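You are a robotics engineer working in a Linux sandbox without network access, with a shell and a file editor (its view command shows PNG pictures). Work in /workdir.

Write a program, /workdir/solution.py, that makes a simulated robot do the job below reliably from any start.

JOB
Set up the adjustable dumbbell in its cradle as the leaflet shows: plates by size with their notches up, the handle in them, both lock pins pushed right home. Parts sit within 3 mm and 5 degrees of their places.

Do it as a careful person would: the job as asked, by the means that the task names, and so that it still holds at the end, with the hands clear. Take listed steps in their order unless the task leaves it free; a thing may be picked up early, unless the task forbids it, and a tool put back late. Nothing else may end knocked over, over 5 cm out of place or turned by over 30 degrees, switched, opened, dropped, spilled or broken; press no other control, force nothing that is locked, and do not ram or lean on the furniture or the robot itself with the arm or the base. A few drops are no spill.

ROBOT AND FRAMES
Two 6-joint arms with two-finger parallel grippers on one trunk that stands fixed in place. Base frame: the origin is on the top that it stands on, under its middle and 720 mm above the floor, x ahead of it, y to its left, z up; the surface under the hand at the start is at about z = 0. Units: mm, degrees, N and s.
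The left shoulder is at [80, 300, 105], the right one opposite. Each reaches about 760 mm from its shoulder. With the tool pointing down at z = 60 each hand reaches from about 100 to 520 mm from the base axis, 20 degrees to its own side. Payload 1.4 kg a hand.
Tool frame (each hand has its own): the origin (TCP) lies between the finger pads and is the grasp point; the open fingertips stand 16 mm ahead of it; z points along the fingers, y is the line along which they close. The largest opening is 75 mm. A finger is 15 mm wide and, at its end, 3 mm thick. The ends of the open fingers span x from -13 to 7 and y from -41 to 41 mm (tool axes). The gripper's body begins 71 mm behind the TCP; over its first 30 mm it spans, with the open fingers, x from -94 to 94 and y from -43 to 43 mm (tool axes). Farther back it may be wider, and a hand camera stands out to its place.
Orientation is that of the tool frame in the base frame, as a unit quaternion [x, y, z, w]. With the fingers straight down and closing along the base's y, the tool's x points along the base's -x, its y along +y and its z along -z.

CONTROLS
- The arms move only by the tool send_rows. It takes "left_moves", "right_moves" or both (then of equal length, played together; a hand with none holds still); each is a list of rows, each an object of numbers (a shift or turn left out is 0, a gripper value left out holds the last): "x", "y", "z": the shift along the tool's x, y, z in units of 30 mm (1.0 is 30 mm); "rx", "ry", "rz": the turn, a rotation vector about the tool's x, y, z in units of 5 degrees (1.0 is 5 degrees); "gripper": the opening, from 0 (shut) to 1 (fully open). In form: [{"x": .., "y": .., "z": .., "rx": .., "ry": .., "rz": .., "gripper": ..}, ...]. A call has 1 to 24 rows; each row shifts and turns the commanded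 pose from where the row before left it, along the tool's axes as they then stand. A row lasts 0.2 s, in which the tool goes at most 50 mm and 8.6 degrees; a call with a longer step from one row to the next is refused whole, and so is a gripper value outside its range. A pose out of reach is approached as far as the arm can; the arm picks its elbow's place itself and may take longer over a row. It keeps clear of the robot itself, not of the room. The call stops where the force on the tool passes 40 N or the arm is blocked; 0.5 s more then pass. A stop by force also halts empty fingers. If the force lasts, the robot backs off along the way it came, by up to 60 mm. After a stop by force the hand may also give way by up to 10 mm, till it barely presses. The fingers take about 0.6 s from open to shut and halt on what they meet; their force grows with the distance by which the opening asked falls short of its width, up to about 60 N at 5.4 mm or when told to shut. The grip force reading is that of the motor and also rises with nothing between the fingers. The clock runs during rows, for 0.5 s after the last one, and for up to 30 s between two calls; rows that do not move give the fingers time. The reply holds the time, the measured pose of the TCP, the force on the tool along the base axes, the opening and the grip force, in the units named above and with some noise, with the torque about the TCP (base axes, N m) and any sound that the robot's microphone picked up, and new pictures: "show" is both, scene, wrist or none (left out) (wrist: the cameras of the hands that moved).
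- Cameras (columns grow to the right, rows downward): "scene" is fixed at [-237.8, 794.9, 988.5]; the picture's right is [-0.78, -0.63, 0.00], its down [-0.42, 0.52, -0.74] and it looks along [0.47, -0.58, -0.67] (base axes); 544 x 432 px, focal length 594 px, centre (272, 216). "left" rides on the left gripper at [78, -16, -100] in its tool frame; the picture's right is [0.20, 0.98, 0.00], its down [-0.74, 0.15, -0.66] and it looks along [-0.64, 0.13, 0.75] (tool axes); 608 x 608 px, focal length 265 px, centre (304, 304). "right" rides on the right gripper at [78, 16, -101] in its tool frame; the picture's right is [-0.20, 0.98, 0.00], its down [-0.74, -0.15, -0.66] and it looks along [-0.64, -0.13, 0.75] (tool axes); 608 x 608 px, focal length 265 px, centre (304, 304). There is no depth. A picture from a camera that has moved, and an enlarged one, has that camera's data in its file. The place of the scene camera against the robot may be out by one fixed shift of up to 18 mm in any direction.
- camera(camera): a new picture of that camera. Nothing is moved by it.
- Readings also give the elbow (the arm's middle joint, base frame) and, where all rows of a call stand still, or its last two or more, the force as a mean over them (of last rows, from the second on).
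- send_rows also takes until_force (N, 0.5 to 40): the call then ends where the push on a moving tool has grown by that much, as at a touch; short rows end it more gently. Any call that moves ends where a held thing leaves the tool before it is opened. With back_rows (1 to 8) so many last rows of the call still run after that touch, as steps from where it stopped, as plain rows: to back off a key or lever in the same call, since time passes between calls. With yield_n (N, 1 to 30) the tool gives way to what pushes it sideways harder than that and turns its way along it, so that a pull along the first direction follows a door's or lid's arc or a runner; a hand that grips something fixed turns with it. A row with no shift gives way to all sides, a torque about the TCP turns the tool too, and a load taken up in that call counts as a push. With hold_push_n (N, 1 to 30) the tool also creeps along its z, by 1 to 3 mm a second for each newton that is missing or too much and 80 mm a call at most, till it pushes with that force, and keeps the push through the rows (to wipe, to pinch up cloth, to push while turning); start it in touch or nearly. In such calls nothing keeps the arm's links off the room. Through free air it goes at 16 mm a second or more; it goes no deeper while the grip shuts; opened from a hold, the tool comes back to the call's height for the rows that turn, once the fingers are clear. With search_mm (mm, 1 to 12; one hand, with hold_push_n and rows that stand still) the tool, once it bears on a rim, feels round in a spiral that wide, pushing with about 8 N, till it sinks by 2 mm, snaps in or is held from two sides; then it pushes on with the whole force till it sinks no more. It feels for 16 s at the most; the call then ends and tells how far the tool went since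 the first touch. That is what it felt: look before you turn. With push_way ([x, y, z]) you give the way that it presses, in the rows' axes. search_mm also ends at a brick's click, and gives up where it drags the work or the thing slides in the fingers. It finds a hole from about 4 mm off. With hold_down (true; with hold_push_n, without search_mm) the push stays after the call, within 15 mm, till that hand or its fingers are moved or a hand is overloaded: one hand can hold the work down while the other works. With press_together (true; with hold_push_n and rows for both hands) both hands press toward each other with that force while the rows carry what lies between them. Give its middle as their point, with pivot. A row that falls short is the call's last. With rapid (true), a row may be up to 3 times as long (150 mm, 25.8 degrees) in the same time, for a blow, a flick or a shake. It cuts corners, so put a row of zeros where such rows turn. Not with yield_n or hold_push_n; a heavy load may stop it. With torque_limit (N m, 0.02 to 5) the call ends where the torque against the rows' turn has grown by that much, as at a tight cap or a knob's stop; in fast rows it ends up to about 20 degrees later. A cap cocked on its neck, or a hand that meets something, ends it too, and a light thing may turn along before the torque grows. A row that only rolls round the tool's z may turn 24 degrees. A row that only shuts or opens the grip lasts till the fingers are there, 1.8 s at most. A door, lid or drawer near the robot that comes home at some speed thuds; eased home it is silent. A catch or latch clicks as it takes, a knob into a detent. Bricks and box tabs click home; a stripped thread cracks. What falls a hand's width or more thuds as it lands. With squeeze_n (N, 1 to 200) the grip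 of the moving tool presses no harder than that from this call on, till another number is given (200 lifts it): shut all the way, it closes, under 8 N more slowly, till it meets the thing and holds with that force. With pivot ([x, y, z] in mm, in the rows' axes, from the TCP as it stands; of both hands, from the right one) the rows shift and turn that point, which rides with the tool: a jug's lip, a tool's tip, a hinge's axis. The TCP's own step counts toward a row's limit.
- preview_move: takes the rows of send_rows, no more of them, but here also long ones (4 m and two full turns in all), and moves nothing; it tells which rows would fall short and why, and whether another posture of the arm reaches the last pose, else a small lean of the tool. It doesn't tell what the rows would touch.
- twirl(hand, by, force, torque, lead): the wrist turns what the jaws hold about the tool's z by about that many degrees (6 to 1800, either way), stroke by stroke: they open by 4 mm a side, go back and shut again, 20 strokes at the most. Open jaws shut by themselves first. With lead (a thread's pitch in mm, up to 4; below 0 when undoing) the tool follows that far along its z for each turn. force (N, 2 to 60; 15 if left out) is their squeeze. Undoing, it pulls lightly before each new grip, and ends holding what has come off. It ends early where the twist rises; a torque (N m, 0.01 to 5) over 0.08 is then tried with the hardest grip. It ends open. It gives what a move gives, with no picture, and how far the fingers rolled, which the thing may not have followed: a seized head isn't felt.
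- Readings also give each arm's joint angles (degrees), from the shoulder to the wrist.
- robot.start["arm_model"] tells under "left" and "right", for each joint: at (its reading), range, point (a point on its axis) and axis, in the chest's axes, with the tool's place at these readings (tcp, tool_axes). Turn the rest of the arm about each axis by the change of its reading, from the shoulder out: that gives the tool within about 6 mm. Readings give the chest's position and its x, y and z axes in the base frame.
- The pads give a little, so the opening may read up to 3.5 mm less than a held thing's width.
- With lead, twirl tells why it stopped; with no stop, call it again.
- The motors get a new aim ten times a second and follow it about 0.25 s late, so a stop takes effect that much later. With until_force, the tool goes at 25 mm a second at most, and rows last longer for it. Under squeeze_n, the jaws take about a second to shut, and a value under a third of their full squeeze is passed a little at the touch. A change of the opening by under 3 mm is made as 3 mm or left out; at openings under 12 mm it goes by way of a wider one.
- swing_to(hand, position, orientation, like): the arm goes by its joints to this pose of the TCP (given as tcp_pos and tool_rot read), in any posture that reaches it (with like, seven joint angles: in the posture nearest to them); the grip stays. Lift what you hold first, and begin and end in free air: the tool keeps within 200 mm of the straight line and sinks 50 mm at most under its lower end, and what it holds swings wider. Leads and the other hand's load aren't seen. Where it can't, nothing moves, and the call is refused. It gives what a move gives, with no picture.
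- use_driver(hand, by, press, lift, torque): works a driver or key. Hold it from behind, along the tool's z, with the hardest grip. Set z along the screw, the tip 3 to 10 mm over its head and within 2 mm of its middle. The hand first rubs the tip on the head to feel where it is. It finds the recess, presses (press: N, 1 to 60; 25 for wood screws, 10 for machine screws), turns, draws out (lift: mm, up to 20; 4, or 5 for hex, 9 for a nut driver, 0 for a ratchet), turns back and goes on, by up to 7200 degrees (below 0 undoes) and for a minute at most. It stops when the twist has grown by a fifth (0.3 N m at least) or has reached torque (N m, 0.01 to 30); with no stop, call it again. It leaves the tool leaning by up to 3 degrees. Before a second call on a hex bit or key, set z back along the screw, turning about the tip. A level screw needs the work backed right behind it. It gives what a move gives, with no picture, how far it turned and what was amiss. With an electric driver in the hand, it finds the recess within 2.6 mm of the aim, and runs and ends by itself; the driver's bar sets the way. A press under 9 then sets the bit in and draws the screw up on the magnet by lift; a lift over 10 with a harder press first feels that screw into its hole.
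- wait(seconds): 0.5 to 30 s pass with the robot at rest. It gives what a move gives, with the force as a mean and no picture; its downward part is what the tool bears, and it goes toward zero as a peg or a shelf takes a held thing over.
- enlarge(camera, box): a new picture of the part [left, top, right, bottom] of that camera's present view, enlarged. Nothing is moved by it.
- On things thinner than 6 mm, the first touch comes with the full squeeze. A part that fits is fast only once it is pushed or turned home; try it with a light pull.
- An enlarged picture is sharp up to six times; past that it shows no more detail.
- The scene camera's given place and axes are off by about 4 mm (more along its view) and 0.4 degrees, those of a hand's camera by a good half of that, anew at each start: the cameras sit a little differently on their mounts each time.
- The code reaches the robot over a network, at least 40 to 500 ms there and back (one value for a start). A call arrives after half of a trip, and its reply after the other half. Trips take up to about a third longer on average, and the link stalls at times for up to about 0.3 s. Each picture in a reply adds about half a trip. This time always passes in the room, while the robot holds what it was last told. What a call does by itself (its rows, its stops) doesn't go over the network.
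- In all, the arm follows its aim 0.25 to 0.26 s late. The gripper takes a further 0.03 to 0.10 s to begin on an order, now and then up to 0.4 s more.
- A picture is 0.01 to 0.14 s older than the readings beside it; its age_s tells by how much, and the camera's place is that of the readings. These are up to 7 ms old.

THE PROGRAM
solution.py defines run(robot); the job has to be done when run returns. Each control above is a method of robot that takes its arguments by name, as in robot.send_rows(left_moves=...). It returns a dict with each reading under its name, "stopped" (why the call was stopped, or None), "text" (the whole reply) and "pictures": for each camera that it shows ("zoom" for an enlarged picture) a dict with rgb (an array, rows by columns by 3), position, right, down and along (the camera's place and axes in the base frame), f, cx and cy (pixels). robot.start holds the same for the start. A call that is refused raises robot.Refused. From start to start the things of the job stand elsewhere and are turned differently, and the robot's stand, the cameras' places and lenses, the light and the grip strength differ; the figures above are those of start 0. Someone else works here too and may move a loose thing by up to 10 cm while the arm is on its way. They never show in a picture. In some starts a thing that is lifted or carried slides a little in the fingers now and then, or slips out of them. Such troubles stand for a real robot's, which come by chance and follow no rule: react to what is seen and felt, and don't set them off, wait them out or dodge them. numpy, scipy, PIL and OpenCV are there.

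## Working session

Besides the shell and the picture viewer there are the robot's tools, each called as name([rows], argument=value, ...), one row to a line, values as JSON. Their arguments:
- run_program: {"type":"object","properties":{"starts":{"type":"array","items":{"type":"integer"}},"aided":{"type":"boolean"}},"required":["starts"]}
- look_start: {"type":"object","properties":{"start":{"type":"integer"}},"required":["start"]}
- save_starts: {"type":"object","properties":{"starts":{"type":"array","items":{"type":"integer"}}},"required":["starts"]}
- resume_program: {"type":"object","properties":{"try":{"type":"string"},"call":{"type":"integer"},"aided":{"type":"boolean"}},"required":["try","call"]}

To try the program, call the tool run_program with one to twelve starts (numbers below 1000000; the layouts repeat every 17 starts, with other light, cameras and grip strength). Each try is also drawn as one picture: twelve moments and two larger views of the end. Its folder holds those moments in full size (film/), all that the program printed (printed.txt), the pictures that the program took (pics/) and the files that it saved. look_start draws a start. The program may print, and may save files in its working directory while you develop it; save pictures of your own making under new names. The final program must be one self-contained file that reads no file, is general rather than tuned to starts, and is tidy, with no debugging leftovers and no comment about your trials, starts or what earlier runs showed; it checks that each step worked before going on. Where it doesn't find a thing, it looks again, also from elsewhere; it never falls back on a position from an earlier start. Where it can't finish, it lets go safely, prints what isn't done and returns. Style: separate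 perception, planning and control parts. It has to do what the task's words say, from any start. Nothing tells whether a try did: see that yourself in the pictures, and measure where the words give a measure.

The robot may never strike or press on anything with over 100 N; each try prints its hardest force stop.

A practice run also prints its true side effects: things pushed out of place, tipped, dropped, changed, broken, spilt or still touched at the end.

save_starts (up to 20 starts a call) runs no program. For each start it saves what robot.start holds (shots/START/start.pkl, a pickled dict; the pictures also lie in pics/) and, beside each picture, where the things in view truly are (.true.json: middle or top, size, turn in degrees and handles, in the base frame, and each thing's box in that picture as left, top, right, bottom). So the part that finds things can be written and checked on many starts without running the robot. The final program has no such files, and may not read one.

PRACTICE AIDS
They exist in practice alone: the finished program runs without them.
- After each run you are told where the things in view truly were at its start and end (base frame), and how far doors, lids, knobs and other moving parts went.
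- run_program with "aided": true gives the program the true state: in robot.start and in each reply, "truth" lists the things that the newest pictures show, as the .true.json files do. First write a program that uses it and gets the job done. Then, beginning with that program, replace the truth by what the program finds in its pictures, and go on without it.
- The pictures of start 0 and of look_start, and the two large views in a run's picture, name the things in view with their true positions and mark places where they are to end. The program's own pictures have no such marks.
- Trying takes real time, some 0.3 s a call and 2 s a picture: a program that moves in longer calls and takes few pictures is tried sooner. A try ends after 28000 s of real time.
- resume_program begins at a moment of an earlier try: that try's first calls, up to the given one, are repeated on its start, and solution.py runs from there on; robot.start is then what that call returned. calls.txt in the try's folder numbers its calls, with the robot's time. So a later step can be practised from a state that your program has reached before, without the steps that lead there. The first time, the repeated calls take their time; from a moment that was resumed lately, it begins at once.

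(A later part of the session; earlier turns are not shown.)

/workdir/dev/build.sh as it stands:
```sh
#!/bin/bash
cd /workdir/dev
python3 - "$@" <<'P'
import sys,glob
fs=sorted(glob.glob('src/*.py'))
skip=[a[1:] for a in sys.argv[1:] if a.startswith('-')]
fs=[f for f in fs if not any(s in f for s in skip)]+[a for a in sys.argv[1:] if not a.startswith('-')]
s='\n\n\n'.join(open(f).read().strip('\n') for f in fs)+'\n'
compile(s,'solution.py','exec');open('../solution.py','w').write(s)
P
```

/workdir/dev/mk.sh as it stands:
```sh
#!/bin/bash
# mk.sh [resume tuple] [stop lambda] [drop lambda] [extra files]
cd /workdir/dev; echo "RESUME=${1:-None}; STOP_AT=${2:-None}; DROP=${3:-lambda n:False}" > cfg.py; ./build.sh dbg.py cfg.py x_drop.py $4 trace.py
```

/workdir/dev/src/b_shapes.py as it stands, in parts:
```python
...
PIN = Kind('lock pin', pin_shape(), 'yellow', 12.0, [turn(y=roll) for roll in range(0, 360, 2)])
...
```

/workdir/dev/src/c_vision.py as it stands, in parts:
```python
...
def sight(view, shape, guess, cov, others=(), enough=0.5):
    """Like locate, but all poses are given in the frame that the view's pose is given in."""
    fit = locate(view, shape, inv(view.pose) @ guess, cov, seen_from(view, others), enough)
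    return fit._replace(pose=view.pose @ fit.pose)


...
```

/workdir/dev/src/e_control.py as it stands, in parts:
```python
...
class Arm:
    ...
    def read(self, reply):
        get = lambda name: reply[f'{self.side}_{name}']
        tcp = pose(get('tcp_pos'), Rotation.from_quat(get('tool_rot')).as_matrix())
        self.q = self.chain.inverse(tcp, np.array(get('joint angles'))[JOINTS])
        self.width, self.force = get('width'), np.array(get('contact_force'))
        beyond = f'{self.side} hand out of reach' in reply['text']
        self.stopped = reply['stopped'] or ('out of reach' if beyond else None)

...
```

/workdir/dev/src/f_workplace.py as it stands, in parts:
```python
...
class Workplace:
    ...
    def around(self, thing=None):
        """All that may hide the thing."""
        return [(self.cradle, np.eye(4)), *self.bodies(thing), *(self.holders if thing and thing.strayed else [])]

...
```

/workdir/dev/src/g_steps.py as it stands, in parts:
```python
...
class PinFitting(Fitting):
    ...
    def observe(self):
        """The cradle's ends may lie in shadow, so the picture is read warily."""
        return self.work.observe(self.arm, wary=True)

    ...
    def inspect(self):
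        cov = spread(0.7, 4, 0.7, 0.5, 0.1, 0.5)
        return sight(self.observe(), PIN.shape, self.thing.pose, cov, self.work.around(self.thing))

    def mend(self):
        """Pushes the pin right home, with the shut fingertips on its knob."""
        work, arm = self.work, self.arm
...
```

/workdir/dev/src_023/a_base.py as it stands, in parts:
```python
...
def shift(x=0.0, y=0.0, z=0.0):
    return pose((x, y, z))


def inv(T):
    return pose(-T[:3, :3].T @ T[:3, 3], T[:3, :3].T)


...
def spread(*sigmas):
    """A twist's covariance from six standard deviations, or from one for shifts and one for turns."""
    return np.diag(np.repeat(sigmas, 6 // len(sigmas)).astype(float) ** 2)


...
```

```bash
cd /workdir/dev && cat src/f_workplace.py trace.py x_drop.py cfg.py; cat dbg.py
```

```text
# ---------------------------------------------------------------------------------------------
# Planning: what is known of the things, and the skills that all steps share.
# ---------------------------------------------------------------------------------------------

TRAVEL_HEIGHT = 142.0            # of the lowest part of a hand and its load, clear of all plates
WORK_AREA = np.mgrid[60:540:4, -520:521:4].reshape(2, -1).T.astype(float)     # in the base frame
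# Where a hand looks from, as (fingertips, yaw, pitch) for the left hand; the right one mirrors them.
FIRST_LOOKOUTS = [((345, 110, 150), 0, 15), ((345, 210, 150), 0, 15), ((270, 110, 150), 0, 15),
                  ((420, 150, 150), 0, 22), ((345, 330, 150), 0, 15), ((190, 200, 150), 0, 15)]      # base frame
LOOKOUTS = dict(behind=((90, 275, 165), 0, 22), far_behind=((100, 370, 165), 10, 25), beside=((10, 260, 160), 0, 15),
                before=((-100, 270, 150), 0, 12), middle=((-130, 70, 150), -60, 12), near=((-190, 150, 150), -30, 15),
                over=((60, 70, 175), -20, 25), across=((-70, 300, 155), -70, 15), outside=((-90, 380, 160), 10, 15))
SEARCH_LOOKOUTS = [((-20, 0, 165), 0, 22), ((0, 50, 165), -45, 24), ((0, -50, 165), 45, 24),       # round a place
                   ((55, 0, 175), 0, 22), ((-110, 0, 160), 0, 18), ((0, 150, 165), -20, 22), ((0, -150, 165), 20, 22)]


class Trouble(Exception):
    """A step did not go as meant."""


def hand_pose(tip, yaw=0.0, pitch=0.0, tilt=0.0):
    """The tool's pose by its fingertips. Pitch points them away from the camera, tilt away from the robot."""
    down = pose(R=np.diag([-1.0, 1.0, -1.0]))
    return shift(*tip) @ turn(y=-tilt) @ turn(z=yaw) @ turn(y=-pitch) @ down @ shift(z=-FINGERTIP)


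def lookout_pose(lookout, side):
    (x, y, z), yaw, pitch = lookout
    return hand_pose((x, side * y, z), side * yaw, pitch)


class Thing:
    def __init__(self, kind, place):
        self.kind, self.pose = kind, place
        self.strayed = False         # it has fallen or been moved, and may lie in any way
        self.missed = []             # the grasps that have failed on it


class Grasp:
    """The tool's pose on a thing. The hand stops to look at these heights over a place this far back from it."""

    def __init__(self, place, width, opening, heights=(70, 0), back=30):
        self.pose, self.width, self.opening, self.heights, self.back = place, width, opening, heights, back

    def tool(self, place, height=None):
        """The tool's pose on a thing at this place, or at a height on the way there."""
        return place @ self.pose if height is None else shift(z=height) @ place @ self.pose @ shift(z=-self.back)


class Hold:
    """A thing in a hand, and its pose in the tool's frame."""

    def __init__(self, arm, thing, grasp):
        self.arm, self.thing, self.grasp = arm, thing, grasp
        self.note(thing.pose)

    @property
    def pose(self):
        return self.arm.tool @ self.inhand

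    def note(self, place):
        """Takes over a measured pose; a plate held by its faces always lies flat between the pads."""
        self.inhand = inv(self.arm.tool) @ place
        if self.grasp.width == PLATE_THICKNESS:
            y, z = np.sign(self.inhand[:3, 1]) * [0, 1, 0], self.inhand[:3, 2] * [1, 0, 1]
            z /= np.linalg.norm(z)
            self.inhand = pose(self.inhand[:3, 3] * [1, 0, 1], np.c_[np.cross(y, z), y, z])
        self.thing.pose = self.pose


class Workplace:
    def __init__(self, robot):
        self.arms = {sign: Arm(robot, sign) for sign in SIDE_NAMES}
        self.cradle = CRADLE.shape       # with all that has been put into it
        self.loose, self.lost, self.holders = [], [], []
        self.hold = None
        self.busy = set()                # the arms that are not parked

    # Moving

    def held_by(self, arm):
        return self.hold if self.hold and self.hold.arm is arm else None

    def go(self, arm, *stops, **options):
        stopped = None if arm.move(*stops, **options) else arm.stopped
        if self.held_by(arm):
            self.hold.thing.pose = self.hold.pose
            self.check_grip()
        if stopped:
            raise Trouble(f'the {arm.side} arm did not get there ({stopped})')

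    def carry(self, *places, **options):
        """Takes the held thing through these poses."""
        self.go(self.hold.arm, *[place @ inv(self.hold.inhand) for place in places], **options)

    def aloft(self, arm, tool):
        """This pose of the tool, raised if need be till the hand and its load pass over everything."""
        hold = self.held_by(arm)
        bodies = [(PALM, tool), *finger_bodies(tool, arm.width)]
        bodies += [(hold.thing.kind.shape, tool @ hold.inhand)] if hold else []
        return shift(z=max(0, TRAVEL_HEIGHT - lowest(bodies))) @ tool

    def travel(self, arm, goal, opening=None):
        """Takes a hand up, across and down to the goal."""
        self.busy.add(arm)
        stops = [self.aloft(arm, T) for T in arm.way(self.aloft(arm, arm.tool), self.aloft(arm, goal))]
        pace = 18 if self.held_by(arm) else 30
        if stops[0][2, 3] > arm.tool[2, 3] + 25:
            self.go(arm, stops.pop(0), pace=pace * 2 / 3)
        self.go(arm, *stops, goal, pace=pace, opening=None if self.held_by(arm) else opening)

    def park(self, arm):
        """Takes a hand up out of the way, to where it overlooks the cradle's other end."""
        self.travel(arm, hand_pose((-20, arm.sign * 170, 230), -60 * arm.sign, 55, 20), FULL_OPENING)
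        self.busy.discard(arm)
        self.observe(arm)

    def clear_hands(self):
        for arm in list(self.busy):
            self.park(arm)

    def use(self, side):
        """The arm of this side, with the other one out of its way."""
        if self.arms[-side] in self.busy:
            self.park(self.arms[-side])
        return self.arms[side]

    # Looking

    def bodies(self, but=None):
        return [(thing.kind.shape, thing.pose) for thing in self.loose if thing is not but]

    def around(self, thing=None):
        """All that may hide the thing."""
        return [(self.cradle, np.eye(4)), *self.bodies(thing), *(self.holders if thing and thing.strayed else [])]

    def observe(self, arm, points=None, wary=False):
        view = arm.look(points)
        view.wary = wary
        arm.orient(view, self.cradle, self.bodies() + self.arms[-arm.sign].fingers)
        return view

    def look_from(self, side, tool):
        self.travel(self.use(side), tool, FULL_OPENING)
        return self.observe(self.arms[side])

    def take_stock(self, side, view, kinds):
        """Notes the things of these kinds that stand laid out in the view and are not known yet."""
        places = apply(self.arms[side].calibration.base, np.c_[WORK_AREA, np.zeros(len(WORK_AREA))])[:, :2]
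        places = places[(np.abs(places) > [60, 178]).any(1)]
        for kind in kinds:
            for place in find_all(view, kind, places, self.around()):
                if all(np.linalg.norm(place[:2, 3] - thing.pose[:2, 3]) > 15 for thing in self.loose):
                    self.loose.append(Thing(kind, levelled(kind.plainest(place))))
                    self.holders += [(kind.holder, at_height(levelled(place), 0))] if kind.holder else []

    def find(self, kind, sides, first):
        """A thing of the kind on one of these sides; looks from the named lookout first, then from all."""
        def known():
            things = [thing for thing in self.loose
                      if thing.kind is kind and any(side * thing.pose[1, 3] > -60 for side in sides)]
            return min(things, key=lambda thing: (not thing.strayed, abs(thing.pose[1, 3])), default=None)
        for side, name in product(sides, sorted(LOOKOUTS, key=lambda name: name != first)):
            if not known():
                view = self.look_from(side, lookout_pose(LOOKOUTS[name], side))
                self.take_stock(side, view, PLATES.values() if kind in PLATES.values() else [kind])
        if not known():
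            self.lose(Thing(kind, lookout_pose(LOOKOUTS[first], sides[0])), 'was not found')
        return known()

    def lose(self, thing, why):
        """Notes that a thing has to be searched for, and gives up this go."""
        self.loose = [other for other in self.loose if other is not thing]
        self.lost.append(thing)
        thing.strayed = True
        raise Trouble(f'the {thing.kind.name} {why}')

    def search(self):
        """Looks from ever more places for what has got lost, and for what that may have knocked over."""
        near = self.lost[0].pose[:3, 3]
        side = LEFT if near[1] > 0 else RIGHT
        goals = [shift(min(near[0], 105), near[1]) @ lookout_pose(lookout, side) for lookout in SEARCH_LOOKOUTS]
        goals += [lookout_pose(lookout, side) for lookout in LOOKOUTS.values()]
        views = []
        for goal in goals:
            views.append(self.look_from(side, goal))
            if len(views) == 3:
                self.recount(views, near)
            for thing in self.lost[:] if len(views) >= 3 else []:
                place = find_stray(views[-5:], thing.kind, thing.pose[:3, 3], self.around(thing))
                if place is not None:
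                    thing.pose = place
                    self.lost.remove(thing)
                    self.loose.append(thing)
            if not self.lost:
                break
        self.lost.clear()

    def recount(self, views, near):
        """Measures the things near a place anew; those that no longer show where they stood count as lost."""
        for thing in [thing for thing in self.loose if np.linalg.norm(thing.pose[:2, 3] - near[:2]) < 200]:
            evidences = [Evidence(view, thing.kind, self.around(thing), True) for view in views]
            place = confirm_stray(evidences, thing.pose, self.around(thing))
            if place is not None and angle_between(place, thing.pose) < 10:
                thing.pose = pose(place[:3, 3], thing.pose[:3, :3])
            elif place is not None or mean_evidence(evidences, thing.pose)[0] < 0:
                with suppress(Trouble):
                    self.lose(thing, 'has been knocked')

    def follow_up(self, arm, thing, slack):
        """Looks again at a thing that the hand is coming to."""
        place = find_near(self.observe(arm), thing.kind, thing.pose, slack, self.around(thing), thing.strayed)
        if place is None or np.linalg.norm(place[:2, 3] - thing.pose[:2, 3]) > 6 * slack:
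            self.lose(thing, 'is not where it was')
        if thing.strayed:
            thing.pose = place
        elif thing.kind in PLATES.values() and abs(heading(inv(thing.pose) @ place)) < 5:
            thing.pose = pose(place[:3, 3], thing.pose[:3, :3])      # edge on, a plate's turn shows poorly
        else:
            thing.pose = levelled(place)

    # Holding

    def pick(self, arm, thing, grasp):
        """Comes to a thing by stages, looking at each, and grips it."""
        self.travel(arm, grasp.tool(thing.pose, grasp.heights[0]), grasp.opening)
        self.follow_up(arm, thing, 5)
        thing.missed.append(grasp)
        for height in grasp.heights[1:]:
            self.go(arm, grasp.tool(thing.pose, height), pace=12)
            self.follow_up(arm, thing, 2)
        if grasp.back:
            self.go(arm, grasp.tool(thing.pose) @ shift(z=-grasp.back / 3), pace=6)
            self.follow_up(arm, thing, 2)
            self.go(arm, grasp.tool(thing.pose), pace=4, free=False)
            arm.relax()
        else:
            self.go(arm, grasp.tool(thing.pose), pace=10)
        arm.grip(0)
        if abs(arm.width - grasp.width + 1) > 3:
            arm.grip(grasp.opening)
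            self.go(arm, arm.tool @ shift(z=-grasp.back), pace=8)
            self.lose(thing, 'was missed by the grip')
        thing.missed.clear()
        self.hold = Hold(arm, thing, grasp)
        arm.bear(self.hold.inhand[:3, 3], (0, 0, -thing.kind.weight))

    def check_grip(self):
        hold = self.hold
        if hold.arm.stopped:
            hold.arm.grip(0)
        if hold.arm.width < hold.grasp.width - 5:
            self.hold = None
            hold.arm.bear()
            self.lose(hold.thing, 'slipped out of the fingers')

    def look_at_held(self, cov):
        """Measures anew how the held thing lies in the fingers."""
        hold = self.hold
        view = self.observe(hold.arm)
        fit = sight(view, hold.thing.kind.shape, hold.pose, cov, self.around(hold.thing), enough=0.42)
        hold.note(fit.pose if fit.support > 0.25 else hold.pose)

    def release(self, opening):
        """Lets go of the held thing, with no push left on it."""
        arm = self.hold.arm
        arm.bear()
        arm.relax()
        arm.grip(opening)
        self.hold = None

    def set_down(self, rest):
        """Stands or lays the held thing on the bench in this pose."""
        hold = self.hold
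        arm, thing = hold.arm, hold.thing
        self.travel(arm, shift(z=45) @ rest @ inv(hold.inhand))
        for height, doubt in ((20, 3), (8, 1)):
            self.look_at_held(spread(doubt, doubt))
            self.carry(shift(z=height) @ rest, pace=8)
        self.carry(shift(z=-4) @ rest, pace=4, free=False)
        self.release(hold.grasp.opening)
        thing.pose, thing.strayed = thing.kind.plainest(shift(*(hold.pose - rest)[:2, 3]) @ rest), True
        self.go(arm, arm.tool @ shift(z=-40), pace=6)

    # Choosing grasps

    def obstacles(self, arm, thing):
        other = self.arms[-arm.sign]
        return [(self.cradle, np.eye(4)), (LEAFLET_ROOM, np.eye(4)), (PALM, other.tool), *other.fingers,
                *self.bodies(thing), *self.holders]

    def room(self, arm, thing, grasp, place):
        """The least gap that the hand leaves on its way to the thing at this place; -inf if it can't get there."""
        tool = grasp.tool(place)
        way = [tool @ shift(z=-4), tool @ shift(z=-15), grasp.tool(place, 0), grasp.tool(place, 40)]
        too_low = lowest([(PALM, tool)]) < 7 or lowest(finger_bodies(way[0], grasp.opening)) < 0
        if tool[2, 2] > -0.42 or too_low or not (arm.reaches(tool) and arm.reaches(way[-1])):
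            return -np.inf
        obstacles = self.obstacles(arm, thing)
        return min(min(gap(finger_bodies(T, grasp.opening), obstacles), gap([(PALM, T)], obstacles) - 5) for T in way)

    def plan_rest(self, arm, thing, grasps, rests):
        """The first of these grasps that can put the thing down, in a pose from the earliest group of rests."""
        obstacles = self.obstacles(arm, thing)
        for group in rests:
            group = [rest for rest in group if gap([(thing.kind.shape, shift(z=WIDE_GAP) @ rest)], obstacles) > 10]
            for grasp, rest in product(grasps, group):
                if self.room(arm, thing, grasp, rest) > 1:
                    return grasp, rest
        raise Trouble(f'there is no way to take the {thing.kind.name} and put it down')

    def plan_regrasp(self, arm, thing, grasps, rests):
        """Plans with the grasps that leave ample room, and with tighter ones only where there are none."""
        rooms = {grasp: self.room(arm, thing, grasp, thing.pose) for grasp in grasps if grasp not in thing.missed}
        for least in (6, 3, 1):
            with suppress(Trouble):
                return self.plan_rest(arm, thing, [grasp for grasp in rooms if rooms[grasp] > least], rests)
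        usable = sorted((grasp for grasp in rooms if rooms[grasp] > -4), key=rooms.get, reverse=True)
        return self.plan_rest(arm, thing, usable, rests)
# dev-only tracing
import time as _time,traceback as _tb
_run=run;_t0=_time.time();TR={}
def _wrap(o,name,after):
    f=getattr(o,name) if not isinstance(o,dict) else o[name]
    def g(*a,**k):
        r=f(*a,**k);after(r,*a,**k);return r
    if isinstance(o,dict): o[name]=g
    else: setattr(o,name,g)
NAMES={'red':'small','blue':'medium','black':'large','orange':'dumbbell handle','yellow':'lock pin'}
def _C():
    if 'C' not in TR:
        b=inv(TR['work'].arms[1].calibration.base)[:3,3]
        if b[0]<100: return np.zeros(3)
        TR['C']=np.array([350,min((-20,-70,-120),key=lambda y:abs(y-b[1])),0.])
    return TR['C']
def _truth(shape,T):
    col=shape.pieces[0][1]
    if col not in NAMES or not robot.truth: return ''
    p=apply(T,[0,-37,0]) if col=='yellow' else T[:3,3]
    t=robot.near(NAMES[col],p+_C())
    return '' if not t else 'true-est %s y%s t%s'%((np.subtract(t['centre'],_C())-p).round(1),t.get('yaw'),t.get('tilt'))
_loc=locate
def locate(view,shape,*a,**k):
    f=_loc(view,shape,*a,**k);TR['fit']=f;TR['tried']=shape.pieces[0][1]=='grey';return f
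def _sight(f,view,shape,guess,*a,**k):
    log('  sight',robot.n,shape.pieces[0][1],'%.2f'%f.support,f.count,tw(f.pose).round(1),_truth(shape,f.pose))
    TR['views'][-1][3].append((shape.pieces[0][1],f.pose,f.support))
_wrap(globals(),'sight',_sight)
def _look(v,a,*z): TR['views'].append([robot.n,a.side,(v.pose,a.width,a.calibration.mount),[]])
_wrap(Arm,'look',_look)
def _ori(r,a,v,*x,**k):
    log('  orient',robot.n,a.side[0],'%.2f'%TR['fit'].support,TR['fit'].count,'' if r else 'FAILED') if r or TR.pop('tried',0) else None;TR['tried']=0;TR['views'][-1][2]=(v.pose,a.width,a.calibration.mount)
_wrap(Arm,'orient',_ori)
def _mv(ok,a,*s,**k):
    g=s[-1];log('  go',robot.n,a.side[0],g[:3,3].round(),'err',np.r_[a.tool[:3,3]-g[:3,3],tw(a.tool@inv(g))[3:]].round(1),'F',a.force,'w',a.width,'' if ok else 'STOPPED %s q %s'%(a.stopped,a.q.round()))
    if not ok: log(robot.last['text'][:300])
    for l in robot.last['text'].split('\n'):
        if 'sound' in l or 'heard' in l: log('   ',l)
_wrap(Arm,'move',_mv)
_wrap(Arm,'grip',lambda r,a,o,*x,**k:log('  grip',robot.n,o,a.width,[l for l in robot.last['text'].split('\n') if 'sound' in l or 'heard' in l] or ''))
_wrap(globals(),'find_all',lambda r,v,kind,*a:log(' found',kind.name,[tw(T).round().tolist() for T in r]))
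def _stray(r,views,kind,near,known): log(' stray',robot.n,kind.name,len(views),None if r is None else (tw(r).round(1),'normal',r[:3,1].round(2),'up',r[:3,2].round(2),_truth(kind.shape,r)))
_wrap(globals(),'find_stray',_stray)
_wrap(Workplace,'plan_rest',lambda r,w,a,t,gs,rs:log(' plan',len(gs),'grasp',tw(r[0].pose).round(),r[0].width,'tool',tw(r[0].tool(t.pose)).round(),'rest',tw(r[1]).round()))
_att=attempt
def attempt(rb,action):
    step=action.__self__;work=TR['work']
    key=getattr(step,'name','clear')+('' if action.__name__!='abandon' else ' abandon')
    if TR.get('skip') and key!=TR['skip']: return True
    if TR.get('skip') and TR.get('thing') is not None: step.thing=TR['thing'];work.hold and setattr(work.hold,'grasp',step.grasp)
    TR['skip']=None
    if STOP_AT and STOP_AT(key): raise Halt()
    def st():
        log('==',key,'call',robot.n,'t',robot.last.get('time'),'real %.0f'%(_time.time()-_t0))
        TR['states'][robot.n]=(key,_dump(work,step));TR['step']=step
        try: action()
        except Trouble as t: log('TROUBLE',robot.n,t);raise
    return _att(rb,st)
class Halt(Exception): pass
def _dump(w,step):
    h=w.hold;al=w.loose+w.lost;t=getattr(step,'thing',None)
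    return pickle.dumps(dict(arms={e:(a.calibration.state,a.calibration.cov,a.calibration.nominal_mount,a.calibration.cradle,a.aim,a.bias,a.load) for e,a in w.arms.items()},
      pieces=w.cradle.pieces,loose=[(t.kind.name,t.pose,t.strayed,t in w.lost) for t in al],holders=[T for _,T in w.holders],thing=al.index(t) if t in al else None,busy=[a.side for a in w.busy],hold=h and (h.arm.side,al.index(h.thing),h.inhand)))
_init=Workplace.__init__
def _winit(w,r):
    _init(w,r);TR['work']=w
    if RESUME:
        key,d=pickle.load(open('/workdir/runs/%s/trace.pkl'%RESUME[0],'rb'))['states'][RESUME[1]];d=pickle.loads(d);TR['skip']=key;robot.n=RESUME[1]
        if not isinstance(key,str):
            TR['skip']='seat a %s plate in slot %d of the %s end'%(key[1][0],key[1][2]+1,SIDE_NAMES[key[1][1]]) if key[0]=='seat_plate' else 'lay the handle in the plates' if key[0]=='seat_handle' else 'push the %s lock pin home'%SIDE_NAMES[key[1][0]]
            d['holders']=[at_height(levelled(T),0) for n,T in d['loose'] if 'plate' in n];d['loose']=[(n,T,False,False) for n,T in d['loose']];d['thing']=None
        for e,x in d['arms'].items():
            a=w.arms[e];c=a.calibration;c.state,c.cov,c.nominal_mount,c.cradle,a.aim,a.bias,a.load=x
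        K={k.name:k for k in [HANDLE,PIN,*PLATES.values()]};A={a.side:a for a in w.arms.values()}
        w.cradle=Shape(d['pieces']);w.busy={A[s] for s in d['busy']};w.holders=[(RACK_CELL,T) for T in d['holders']];al=[]
        for n,T,s,l in d['loose']:
            t=Thing(K[n],T);t.strayed=s;al.append(t);(w.lost if l else w.loose).append(t)
        TR['thing']=None if d['thing'] is None else al[d['thing']]
        if d['hold']:
            s,k,H=d['hold'][:3];w.hold=Hold(A[s],al[k],Grasp(None,0,0));w.hold.inhand=H
Workplace.__init__=_winit
def run(r):
    global robot
    robot=Rec(r);TR.update(views=[],states={})
    if RESUME: full_start(robot);robot.n=0
    try: _run(robot)
    except Halt: print('halted')
    except Exception: log(_tb.format_exc());raise
    finally:
        robot.save();pickle.dump(dict(views=TR['views'],states=TR['states']),open('trace.pkl','wb'))
        for a in TR['work'].arms.values(): log('cal',a.calibration.state[:18].round(1))
        log('END calls',robot.n,'t',robot.last.get('time'),'real %.0f'%(_time.time()-_t0))
# dev only: lets go of things on purpose to practise the recovery
import random as _rd
_lift=PlateFitting.lift
def _lift2(s):
    if getattr(s,'dropped',0) or not DROP(s.name): return _lift(s)
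    s.dropped=1;g=_rd.Random(s.name+str(s.work.arms[1].calibration.nominal_mount[0,3].round(3)))
    here=s.thing.pose;z=g.uniform(here[2,3]+40,s.carrying_height);T=at_height(here,z)
    k=(z-here[2,3])/100
    s.work.carry(shift(z=25)@here,shift(g.uniform(-12,12)*k,g.uniform(-7,7)*k,0)@T@turn(y=g.uniform(-25,15)*k,x=g.uniform(-4,4)*k),pace=20)
    log('DROP',robot.n,tw(s.thing.pose).round());s.arm.grip(16);robot.wait(seconds=1);s.work.go(s.arm,shift(z=40)@s.arm.tool,shift(z=41)@s.arm.tool) if 0 else None
    h=s.work.hold;s.work.hold=None;s.arm.bear();s.work.lose(h.thing,'was dropped on purpose')
PlateFitting.lift=_lift2
RESUME=('024_start206',330); STOP_AT=None; DROP=lambda n:False
import pickle,time as _time
np.set_printoptions(precision=2,suppress=True,linewidth=220)
LOG=open('log.txt','w')
def log(*a): print(*a,file=LOG,flush=True)
_N=[0]
def snap(view,bodies,tag='',s=1):
    img=cv2.resize(np.uint8(255*(view.rgb[:,:,::-1]/255.)**.7),None,fx=s,fy=s,interpolation=cv2.INTER_CUBIC)
    for k,(sh,T) in enumerate(bodies):
        col=[(0,255,0),(0,255,255),(255,0,255)][min(k,2)]
        for u in view.pixels(apply(T,visible_edges(view,sh,T,bodies[:k]+bodies[k+1:],4).points)): cv2.circle(img,tuple(int(x) for x in ((u+.5)*s-.5)*16),9,col,-1,cv2.LINE_AA,4)
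    _N[0]+=1;cv2.putText(img,tag,(4,600*s),0,.5,(0,255,255));cv2.imwrite('s%03d.jpg'%_N[0],img,[1,92])
def tw(T): return to_twist(T)
def truths(reply,name):
    t=reply.get('truth') or []
    if isinstance(t,dict): t=t.get('things',[])
    return [x for x in t if name in x['name']]
class Rec:
    """records calls"""
    def __init__(s,robot):
        s.r=robot;s.start=robot.start;s.Refused=robot.Refused;s.calls=[];s.last=robot.start;s.truth=robot.start.get('truth');s.n=0
    def __getattr__(s,name):
        f=getattr(s.r,name)
        def g(**k):
            o=f(**k);s.n+=1;s.last=o
            if o.get('pictures'): s.truth=o.get('truth')
            s.calls.append((s.n,name,k,{a:b for a,b in o.items() if a not in('pictures','text')},s.note));return o
        return g
    note=None
    def save(s): pickle.dump((s.calls,{a:b for a,b in s.start.items() if a!='pictures'}),open('calls.pkl','wb'))
    def near(s,name,p):
        t=truths({'truth':s.truth},name)
        if not t: return None
        t=min(t,key=lambda t:np.linalg.norm(np.subtract(t['centre'],p)));return t
def full_start(robot):
    st=dict(robot.start);st['pictures']=dict(st.get('pictures') or {})
    for h in('left','right'):
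        if h not in st['pictures']: st['pictures'][h]=robot.camera(camera=h)['pictures'][h]
    robot.start=st
```

```bash
cd /workdir/dev && ./mk.sh "('024_start206',330)" && grep -n "RESUME=" ../solution.py
```

```text
1874:RESUME=('024_start206',330); STOP_AT=None; DROP=lambda n:False
```

resume_program(try="024_start206", call=330, aided=true)

```text
start 206: the program ran to its end; ended at 862 s after 93 calls; force stops 0; side effects: none; picture: runs/025_start206/film.png
truly, at the start (base frame, mm): large weight plate middle [455.0, 262.0, 57.0], turned -90.0 degrees; large weight plate middle [455.0, 148.0, 57.0], turned -90.0 degrees; medium weight plate middle [455.0, 300.0, 51.0], turned -90.0 degrees; medium weight plate middle [455.0, 186.0, 51.0], turned -90.0 degrees; small weight plate middle [455.0, 110.0, 45.0], turned -90.0 degrees; small weight plate middle [455.0, 224.0, 45.0], turned -90.0 degrees; lock pin middle [230.0, 218.0, 12.0], turned -1.0 degrees; large weight plate middle [455.0, -440.0, 57.0], turned -90.0 degrees; large weight plate middle [455.0, -326.0, 57.0], turned -90.0 degrees; medium weight plate middle [455.0, -288.0, 51.0], turned -90.0 degrees; medium weight plate middle [455.0, -402.0, 51.0], turned -90.0 degrees; small weight plate middle [455.0, -250.0, 45.0], turned -90.0 degrees; small weight plate middle [455.0, -364.0, 45.0], turned -90.0 degrees; lock pin middle [230.0, -358.0, 12.0], turned -179.0 degrees; dumbbell handle middle [249.0, -92.0, 40.0], turned 87.0 degrees; steel handle weight middle [230.0, 445.0, 50.0], turned -90.0 degrees
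truly, at the end (base frame, mm): large weight plate middle [349.0, 14.0, 62.0], turned -90.0 degrees; large weight plate middle [351.0, 27.0, 62.0], turned -90.0 degrees; medium weight plate middle [350.0, 41.0, 62.0], turned -90.0 degrees; medium weight plate middle [350.0, 55.0, 62.0], turned -90.0 degrees; small weight plate middle [349.0, 82.0, 62.0], turned -90.0 degrees; small weight plate middle [349.0, 69.0, 62.0], turned -90.0 degrees; lock pin middle [350.0, 50.0, 35.0], turned 0.0 degrees; large weight plate middle [350.0, -154.0, 62.0], turned -90.0 degrees; large weight plate middle [351.0, -167.0, 62.0], turned -90.0 degrees; medium weight plate middle [351.0, -195.0, 62.0], turned -90.0 degrees; medium weight plate middle [349.0, -181.0, 62.0], turned -90.0 degrees; small weight plate middle [350.0, -222.0, 62.0], turned -90.0 degrees; small weight plate middle [349.0, -209.0, 62.0], turned -90.0 degrees; lock pin middle [350.0, -190.0, 35.0], turned 0.0 degrees; dumbbell handle middle [350.0, -70.0, 62.0], turned 90.0 degrees; dumbbell leaflet middle [626.0, -145.0, 133.0], turned -91.0 degrees
The dumbbell is set up.
```

```bash
cd /workdir && cat runs/025_start206/log.txt | cut -c1-220
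```

```text
== push the left lock pin home call 330 t None real 469
  go 331 r [ -29. -181.  236.] err [-0.4 -0.4  0.6 -0.6  0.2 -0.1] F [-0.1  0.7  0.9] w 74.9 
  orient 332 r 0.44 753 
  go 333 l [-103.  270.  166.] err [-1.4  0.5  0.9  0.  -0.2 -0.2] F [1.  0.  0.1] w 74.6 
  orient 334 l 0.57 912 
  sight 334 yellow 0.50 142 [-118.3  325.6   11.9   -0.    -0.    -0.3] true-est [-1.5 -0.6  0.1] y-1.0 t90
 found lock pin [[-118.0, 326.0, 12.0, -0.0, -0.0, -0.0]]
  go 335 l [-118.  347.  111.] err [ 0.7 -0.1  0.1 -0.3  0.4 -0.1] F [-1.3  1.   0.5] w 49.4 
  sight 336 yellow 0.54 131 [-122.9  324.6   12.7   -0.3    0.    -0.4] true-est [ 3.1  0.4 -0.9] y-1.0 t90
  go 337 l [-123.  346.   67.] err [ 0.2  0.2 -0.4 -0.3  0.3 -0.2] F [ 0.3 -1.3  0.6] w 49.4 
  sight 338 yellow 0.51 130 [-122.4  326.    13.5   -0.2    0.    -0.1] true-est [ 2.4 -1.  -1.6] y-1.0 t90
  go 339 l [-122.  348.   38.] err [ 0.2  0.1  0.3  0.1 -0.1  0. ] F [0.3 0.3 0.7] w 49.4 
  sight 340 yellow 0.56 130 [-122.2  326.    14.1   -0.1    0.    -0.1] true-est [ 2.3 -1.  -2.2] y-1.0 t90
  go 341 l [-122.  348.   23.] err [ 0.2  0.8 -0.2  0.1 -0.1 -0. ] F [ 0.  -0.8  0.8] w 49.4 
  grip 342 0 22.6 
  go 343 l [-122.  348.   70.] err [ 0.7  1.7 -0.7  0.6 -0.7  0.2] F [-1.1 -0.1 -0.6] w 22.6 
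  go 344 l [-70. 352.  52.] err [1.8 0.5 0.1 0.1 0.3 0. ] F [-1.1  0.  -0.9] w 22.6 
  sight 345 yellow 0.89 121 [-68.4 330.4  43.9  -0.1   0.4  -0.4] true-est [ 2.6  0.6 -2. ] y-1.0 t90
  sight 345 yellow 0.89 121 [-68.4 330.4  43.9  -0.1   0.4  -0.4] true-est [ 2.6  0.6 -2. ] y-1.0 t90
  go 346 l [ -0. 289.  67.] err [-1.4  0.1 -0.5 -0.1  0.3 -0.1] F [ 0.5  0.1 -0.5] w 22.6 
  orient 347 l 0.60 175 
  go 348 l [ -0. 286.  45.] err [-2.5  0.4 -0.1  0.3  0.3  0. ] F [ 0.4  0.7 -0.4] w 22.6 
  orient 349 l 0.72 164 
  sight 349 dark_red 0.82 87 [ -0.1 157.8  36.   -0.    0.   -0. ] 
  go 350 l [  3. 294.  70.] err [-0.8 -0.1 -1.4  0.1  0.1  0. ] F [-0.2 -1.2  0.1] w 22.6 
  orient 351 l 0.64 171 
  go 352 l [  0. 280.  52.] err [ 0.  -0.3 -0.8 -0.1  0.1  0. ] F [ 0.2  0.2 -0.4] w 22.6 
  orient 353 l 0.69 175 
  sight 353 dark_red 0.90 65 [ -0.1 157.8  36.   -0.    0.   -0. ] 
  go 354 l [ -0. 264.  45.] err [-0.8 -0.7  0.3 -0.6 -0.   0.2] F [ 1.3  1.1 -1.3] w 22.6 
  orient 355 l 0.64 149 
  go 356 l [ -0. 234.  45.] err [ 0.3  0.2  0.2  0.  -0.   0.1] F [0.  1.  0.2] w 22.6 
  orient 357 l 0.57 216 
  go 358 l [ -0. 204.  45.] err [-0.1  0.3 -0.1 -0.1 -0.1  0.3] F [ 1.6  0.2 -0.7] w 22.6 
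  orient 359 l 0.44 245 
  go 360 l [ -0. 180.  45.] err [0.2 0.3 0.5 0.1 0.1 0.1] F [-1.1  0.7  0.2] w 22.6 
  orient 361 l 0.45 281 
  grip 363 50 49.4 
  go 364 l [ -1. 225.  57.] err [ 0.5 -1.4  1.9 -0.3  0.2  0.1] F [-1.3  0.  -1.1] w 49.4 
  grip 365 0 0.0 
  go 366 l [  0. 209.  45.] err [-0.3  0.4  0.6 -0.3  0.1 -0. ] F [0.2 0.2 0.8] w 0.0 
  orient 367 l 0.43 224 
  go 368 l [  0. 195.  45.] err [-1.1 -0.3 -0.7 -0.3  0.1 -0.1] F [-0.7 -0.3  0.5] w 0.0 
  go 369 l [  0. 195.  45.] err [-0.8 -3.9  3.8 -1.1 -0.2 -0.4] F [-0.2 12.6 -0.7] w 0.0 
  go 370 l [ -1. 236.  61.] err [ 0.2 -1.5  0.2 -0.  -0.2  0.1] F [-1.3 -0.4  0. ] w 0.0 
  orient 371 l 0.51 208 
  sight 371 yellow 0.74 35 [ -0.  158.1  36.    0.    0.    0. ] true-est [ 0.  -1.1 -1. ] y0.0 t90
== push the right lock pin home call 371 t None real 550
  go 372 l [ -1. 232. 159.] err [-0.5  2.1  0.9  0.1 -0.  -0.1] F [ 0.  -0.2 -0.7] w 0.0 
  go 374 l [-29. 181. 236.] err [-1.9  0.6  0.2  0.1 -0.1 -0.1] F [0.4 0.9 1.1] w 74.9 
  orient 375 l 0.57 752 
  go 376 r [-103. -270.  166.] err [ 2.2  0.2 -2.4  0.   0.7 -0.1] F [ 0.3 -1.3 -0.5] w 74.9 
  orient 377 r 0.45 927 
  sight 377 yellow 0.47 141 [-117.  -325.4   11.7    0.1    0.   180. ] true-est [-3.   0.4  0.3] y-179.0 t90
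 found lock pin [[-117.0, -325.0, 12.0, 0.0, 0.0, 180.0]]
  go 378 r [-117. -347.  111.] err [-1.2  1.1  1.1 -4.  -3.  -2.2] F [-0.4  0.8 -0.1] w 49.9 
  sight 379 yellow 0.47 128 [-119.1 -326.7   11.5    0.    -0.2 -179.3] true-est [-0.4  1.7  0.6] y-179.0 t90
  go 380 r [-119. -348.   66.] err [ 0.3  0.3 -2.3 -0.4 -0.1 -0. ] F [0.  0.1 0.1] w 49.9 
  sight 381 yellow 0.44 129 [-119.5 -324.4   11.5   -0.1   -0.1 -179.5] true-est [-0.2 -0.6  0.5] y-179.0 t90
  go 382 r [-119. -346.   36.] err [ 0.6 -2.1  0.1  0.3  0.1 -0.5] F [-0.6  0.6  0. ] w 49.9 
  sight 383 yellow 0.40 128 [-120.  -327.4   12.     0.1   -0.2  180. ] true-est [-0.   2.4 -0. ] y-179.0 t90
  go 384 r [-120. -349.   21.] err [-0.8  0.9 -0.7  0.2  0.1  0.3] F [ 0.2 -0.2  0. ] w 49.9 
  grip 385 0 22.6 
  go 386 r [-121. -348.   68.] err [ 3.  -0.7 -1.1 -0.4 -0.3  0.2] F [-0.2 -0.5 -1.8] w 22.6 
  go 387 r [ -71. -351.   52.] err [-1.3 -1.2  0.4 -0.6 -0.1 -0. ] F [-1.3  2.2 -0.6] w 22.6 
  sight 388 yellow 0.81 121 [ -72.6 -329.8   45.1   -0.3    0.7  179.1] true-est [-0.9 -1.2 -0.8] y-71.0 t89
  sight 388 yellow 0.80 121 [ -72.7 -329.8   45.1   -0.3    0.7  179.1] true-est [-0.9 -1.2 -0.9] y-71.0 t89
  go 389 r [  -0. -290.   65.] err [ 0.1 -0.5 -0.4 -0.1 -0.1  0.1] F [ 0.1  0.3 -1. ] w 22.6 
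  orient 390 r 0.53 159 
  go 391 r [  -0. -287.   43.] err [-1.1  1.2 -0.5  0.4  0.5 -0.1] F [ 0.6  0.1 -0.1] w 22.6 
  orient 392 r 0.62 132 
  sight 392 dark_red 0.83 59 [  -0.1 -157.8   35.9    0.    -0.   180. ] 
  go 393 r [   3. -295.   67.] err [ 0.7 -1.1  0.6  0.1 -0.   0.2] F [-1.3  0.7 -0.7] w 22.6 
  orient 394 r 0.60 155 
  go 395 r [   1. -281.   50.] err [-1.5  0.5 -0.9 -0.   0.2  0.2] F [ 1.2 -1.1 -0.6] w 22.6 
  orient 396 r 0.59 156 
  sight 396 dark_red 0.81 64 [  -0.2 -157.8   35.9   -0.     0.   180. ] 
  go 397 r [   3. -295.   67.] err [ 0.7 -1.2  1.  -0.   0.2  0. ] F [-0.2  1.2  0.1] w 22.6 
  orient 398 r 0.46 160 
  go 399 r [   1. -281.   50.] err [-0.2 -0.2 -0.1  0.1  0.4 -0.2] F [ 0.5 -0.6 -1. ] w 22.6 
  orient 400 r 0.62 156 
  sight 400 dark_red 0.84 64 [  -0.1 -157.8   35.9    0.    -0.  -180. ] 
  go 401 r [  -0. -265.   43.] err [ 0.8  0.3 -0.6  0.2 -0.3 -0. ] F [ 1.2 -2.  -0.5] w 22.6 
  orient 402 r 0.57 172 
  go 403 r [  -0. -235.   43.] err [ 1.6  0.2 -0.1  0.1 -0.4 -0.1] F [ 1.9 -0.7 -1. ] w 22.6 
  orient 404 r 0.49 211 
  go 405 r [  -0. -205.   43.] err [ 1.2 -0.5 -0.1 -0.1 -0.3 -0.2] F [ 1.9  0.  -0.9] w 22.6 
  orient 406 r 0.42 224 
  go 407 r [  -0. -181.   43.] err [ 1.  -0.5 -0.6 -0.2 -0.4 -0.1] F [ 1.2 -1.4  0.1] w 22.6 
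  orient 408 r 0.34 268 
  grip 410 50 49.7 
  go 411 r [   1. -226.   54.] err [ 1.7  1.1  2.3  0.6 -0.3 -0.2] F [-1.2  0.9  0.1] w 49.7 
  grip 412 0 0.0 
  go 413 r [  -0. -209.   45.] err [-1.3 -0.1 -0.9 -0.1 -0.1  0.2] F [ 1.5 -0.8 -0.5] w 0.0 
  orient 414 r 0.40 210 
  go 415 r [  -0. -195.   45.] err [ 0.2 -0.7 -1.  -0.2 -0.1  0.3] F [ 1.5 -1.  -1.6] w 0.0 
  go 416 r [  -0. -195.   45.] err [ 0.1  2.6  2.   0.4  0.2 -0.1] F [  0.8 -13.5   0.1] w 0.0 
  go 417 r [   0. -237.   59.] err [1.  0.4 0.9 0.1 0.1 0.1] F [-0.9  0.7 -0.5] w 0.0 
  orient 418 r 0.43 183 
  sight 418 yellow 0.54 34 [   0.1 -158.6   36.     0.    -0.  -180. ] true-est [-0.1  1.6 -1. ] y0.0 t90
== clear call 418 t None real 650
  go 419 r [   1. -235.  159.] err [ 0.3  0.6  1.5 -0.8 -2.4 -1.8] F [ 1.3 -1.4 -0.3] w 0.0 
  go 421 r [ -29. -181.  236.] err [-0.3  0.5  0.3 -0.2 -0.6 -0.3] F [-0.9 -0.8  0.5] w 74.6 
  orient 422 r 0.41 755 
cal [ -0.    0.   -0.2   0.2  -1.4  -1.4   1.6   0.3   0.3  -0.   -0.    0.2 -10.8  -2.4   3.1  -0.3   0.3  -1.7]
cal [ -0.5   0.5  -0.3   1.8   0.2  -3.9   0.7  -0.4   2.5  -0.   -0.1  -0.2  -8.6 -18.1  -0.2   0.1   0.6   3.3]
END calls 422 t None real 659
```

```bash
cd /workdir/dev && python3 - <<'P'
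s=open('src/g_steps.py').read()
old="""        cov = spread(0.7, 4, 0.7, 0.5, 0.1, 0.5)
        return sight(self.observe(), PIN.shape, self.thing.pose, cov, self.work.around(self.thing))
"""
new="""        cov = spread(0.7, 4, 0.7, 0.5, 0.1, 0.5)
        fit = sight(self.observe(), PIN.shape, self.thing.pose, cov, self.work.around(self.thing))
        too_deep = max(0, -(inv(self.place) @ fit.pose)[1, 3])       # the knob can't pass the plate
        return fit._replace(pose=fit.pose @ shift(y=too_deep))
"""
assert old in s
open('src/g_steps.py','w').write(s.replace(old,new))
P
./mk.sh && df -h /workdir | tail -1 && du -sh ../runs
```

```text
/dev/vda        252G  4.4G   77G   6% /
2.9G	../runs
```

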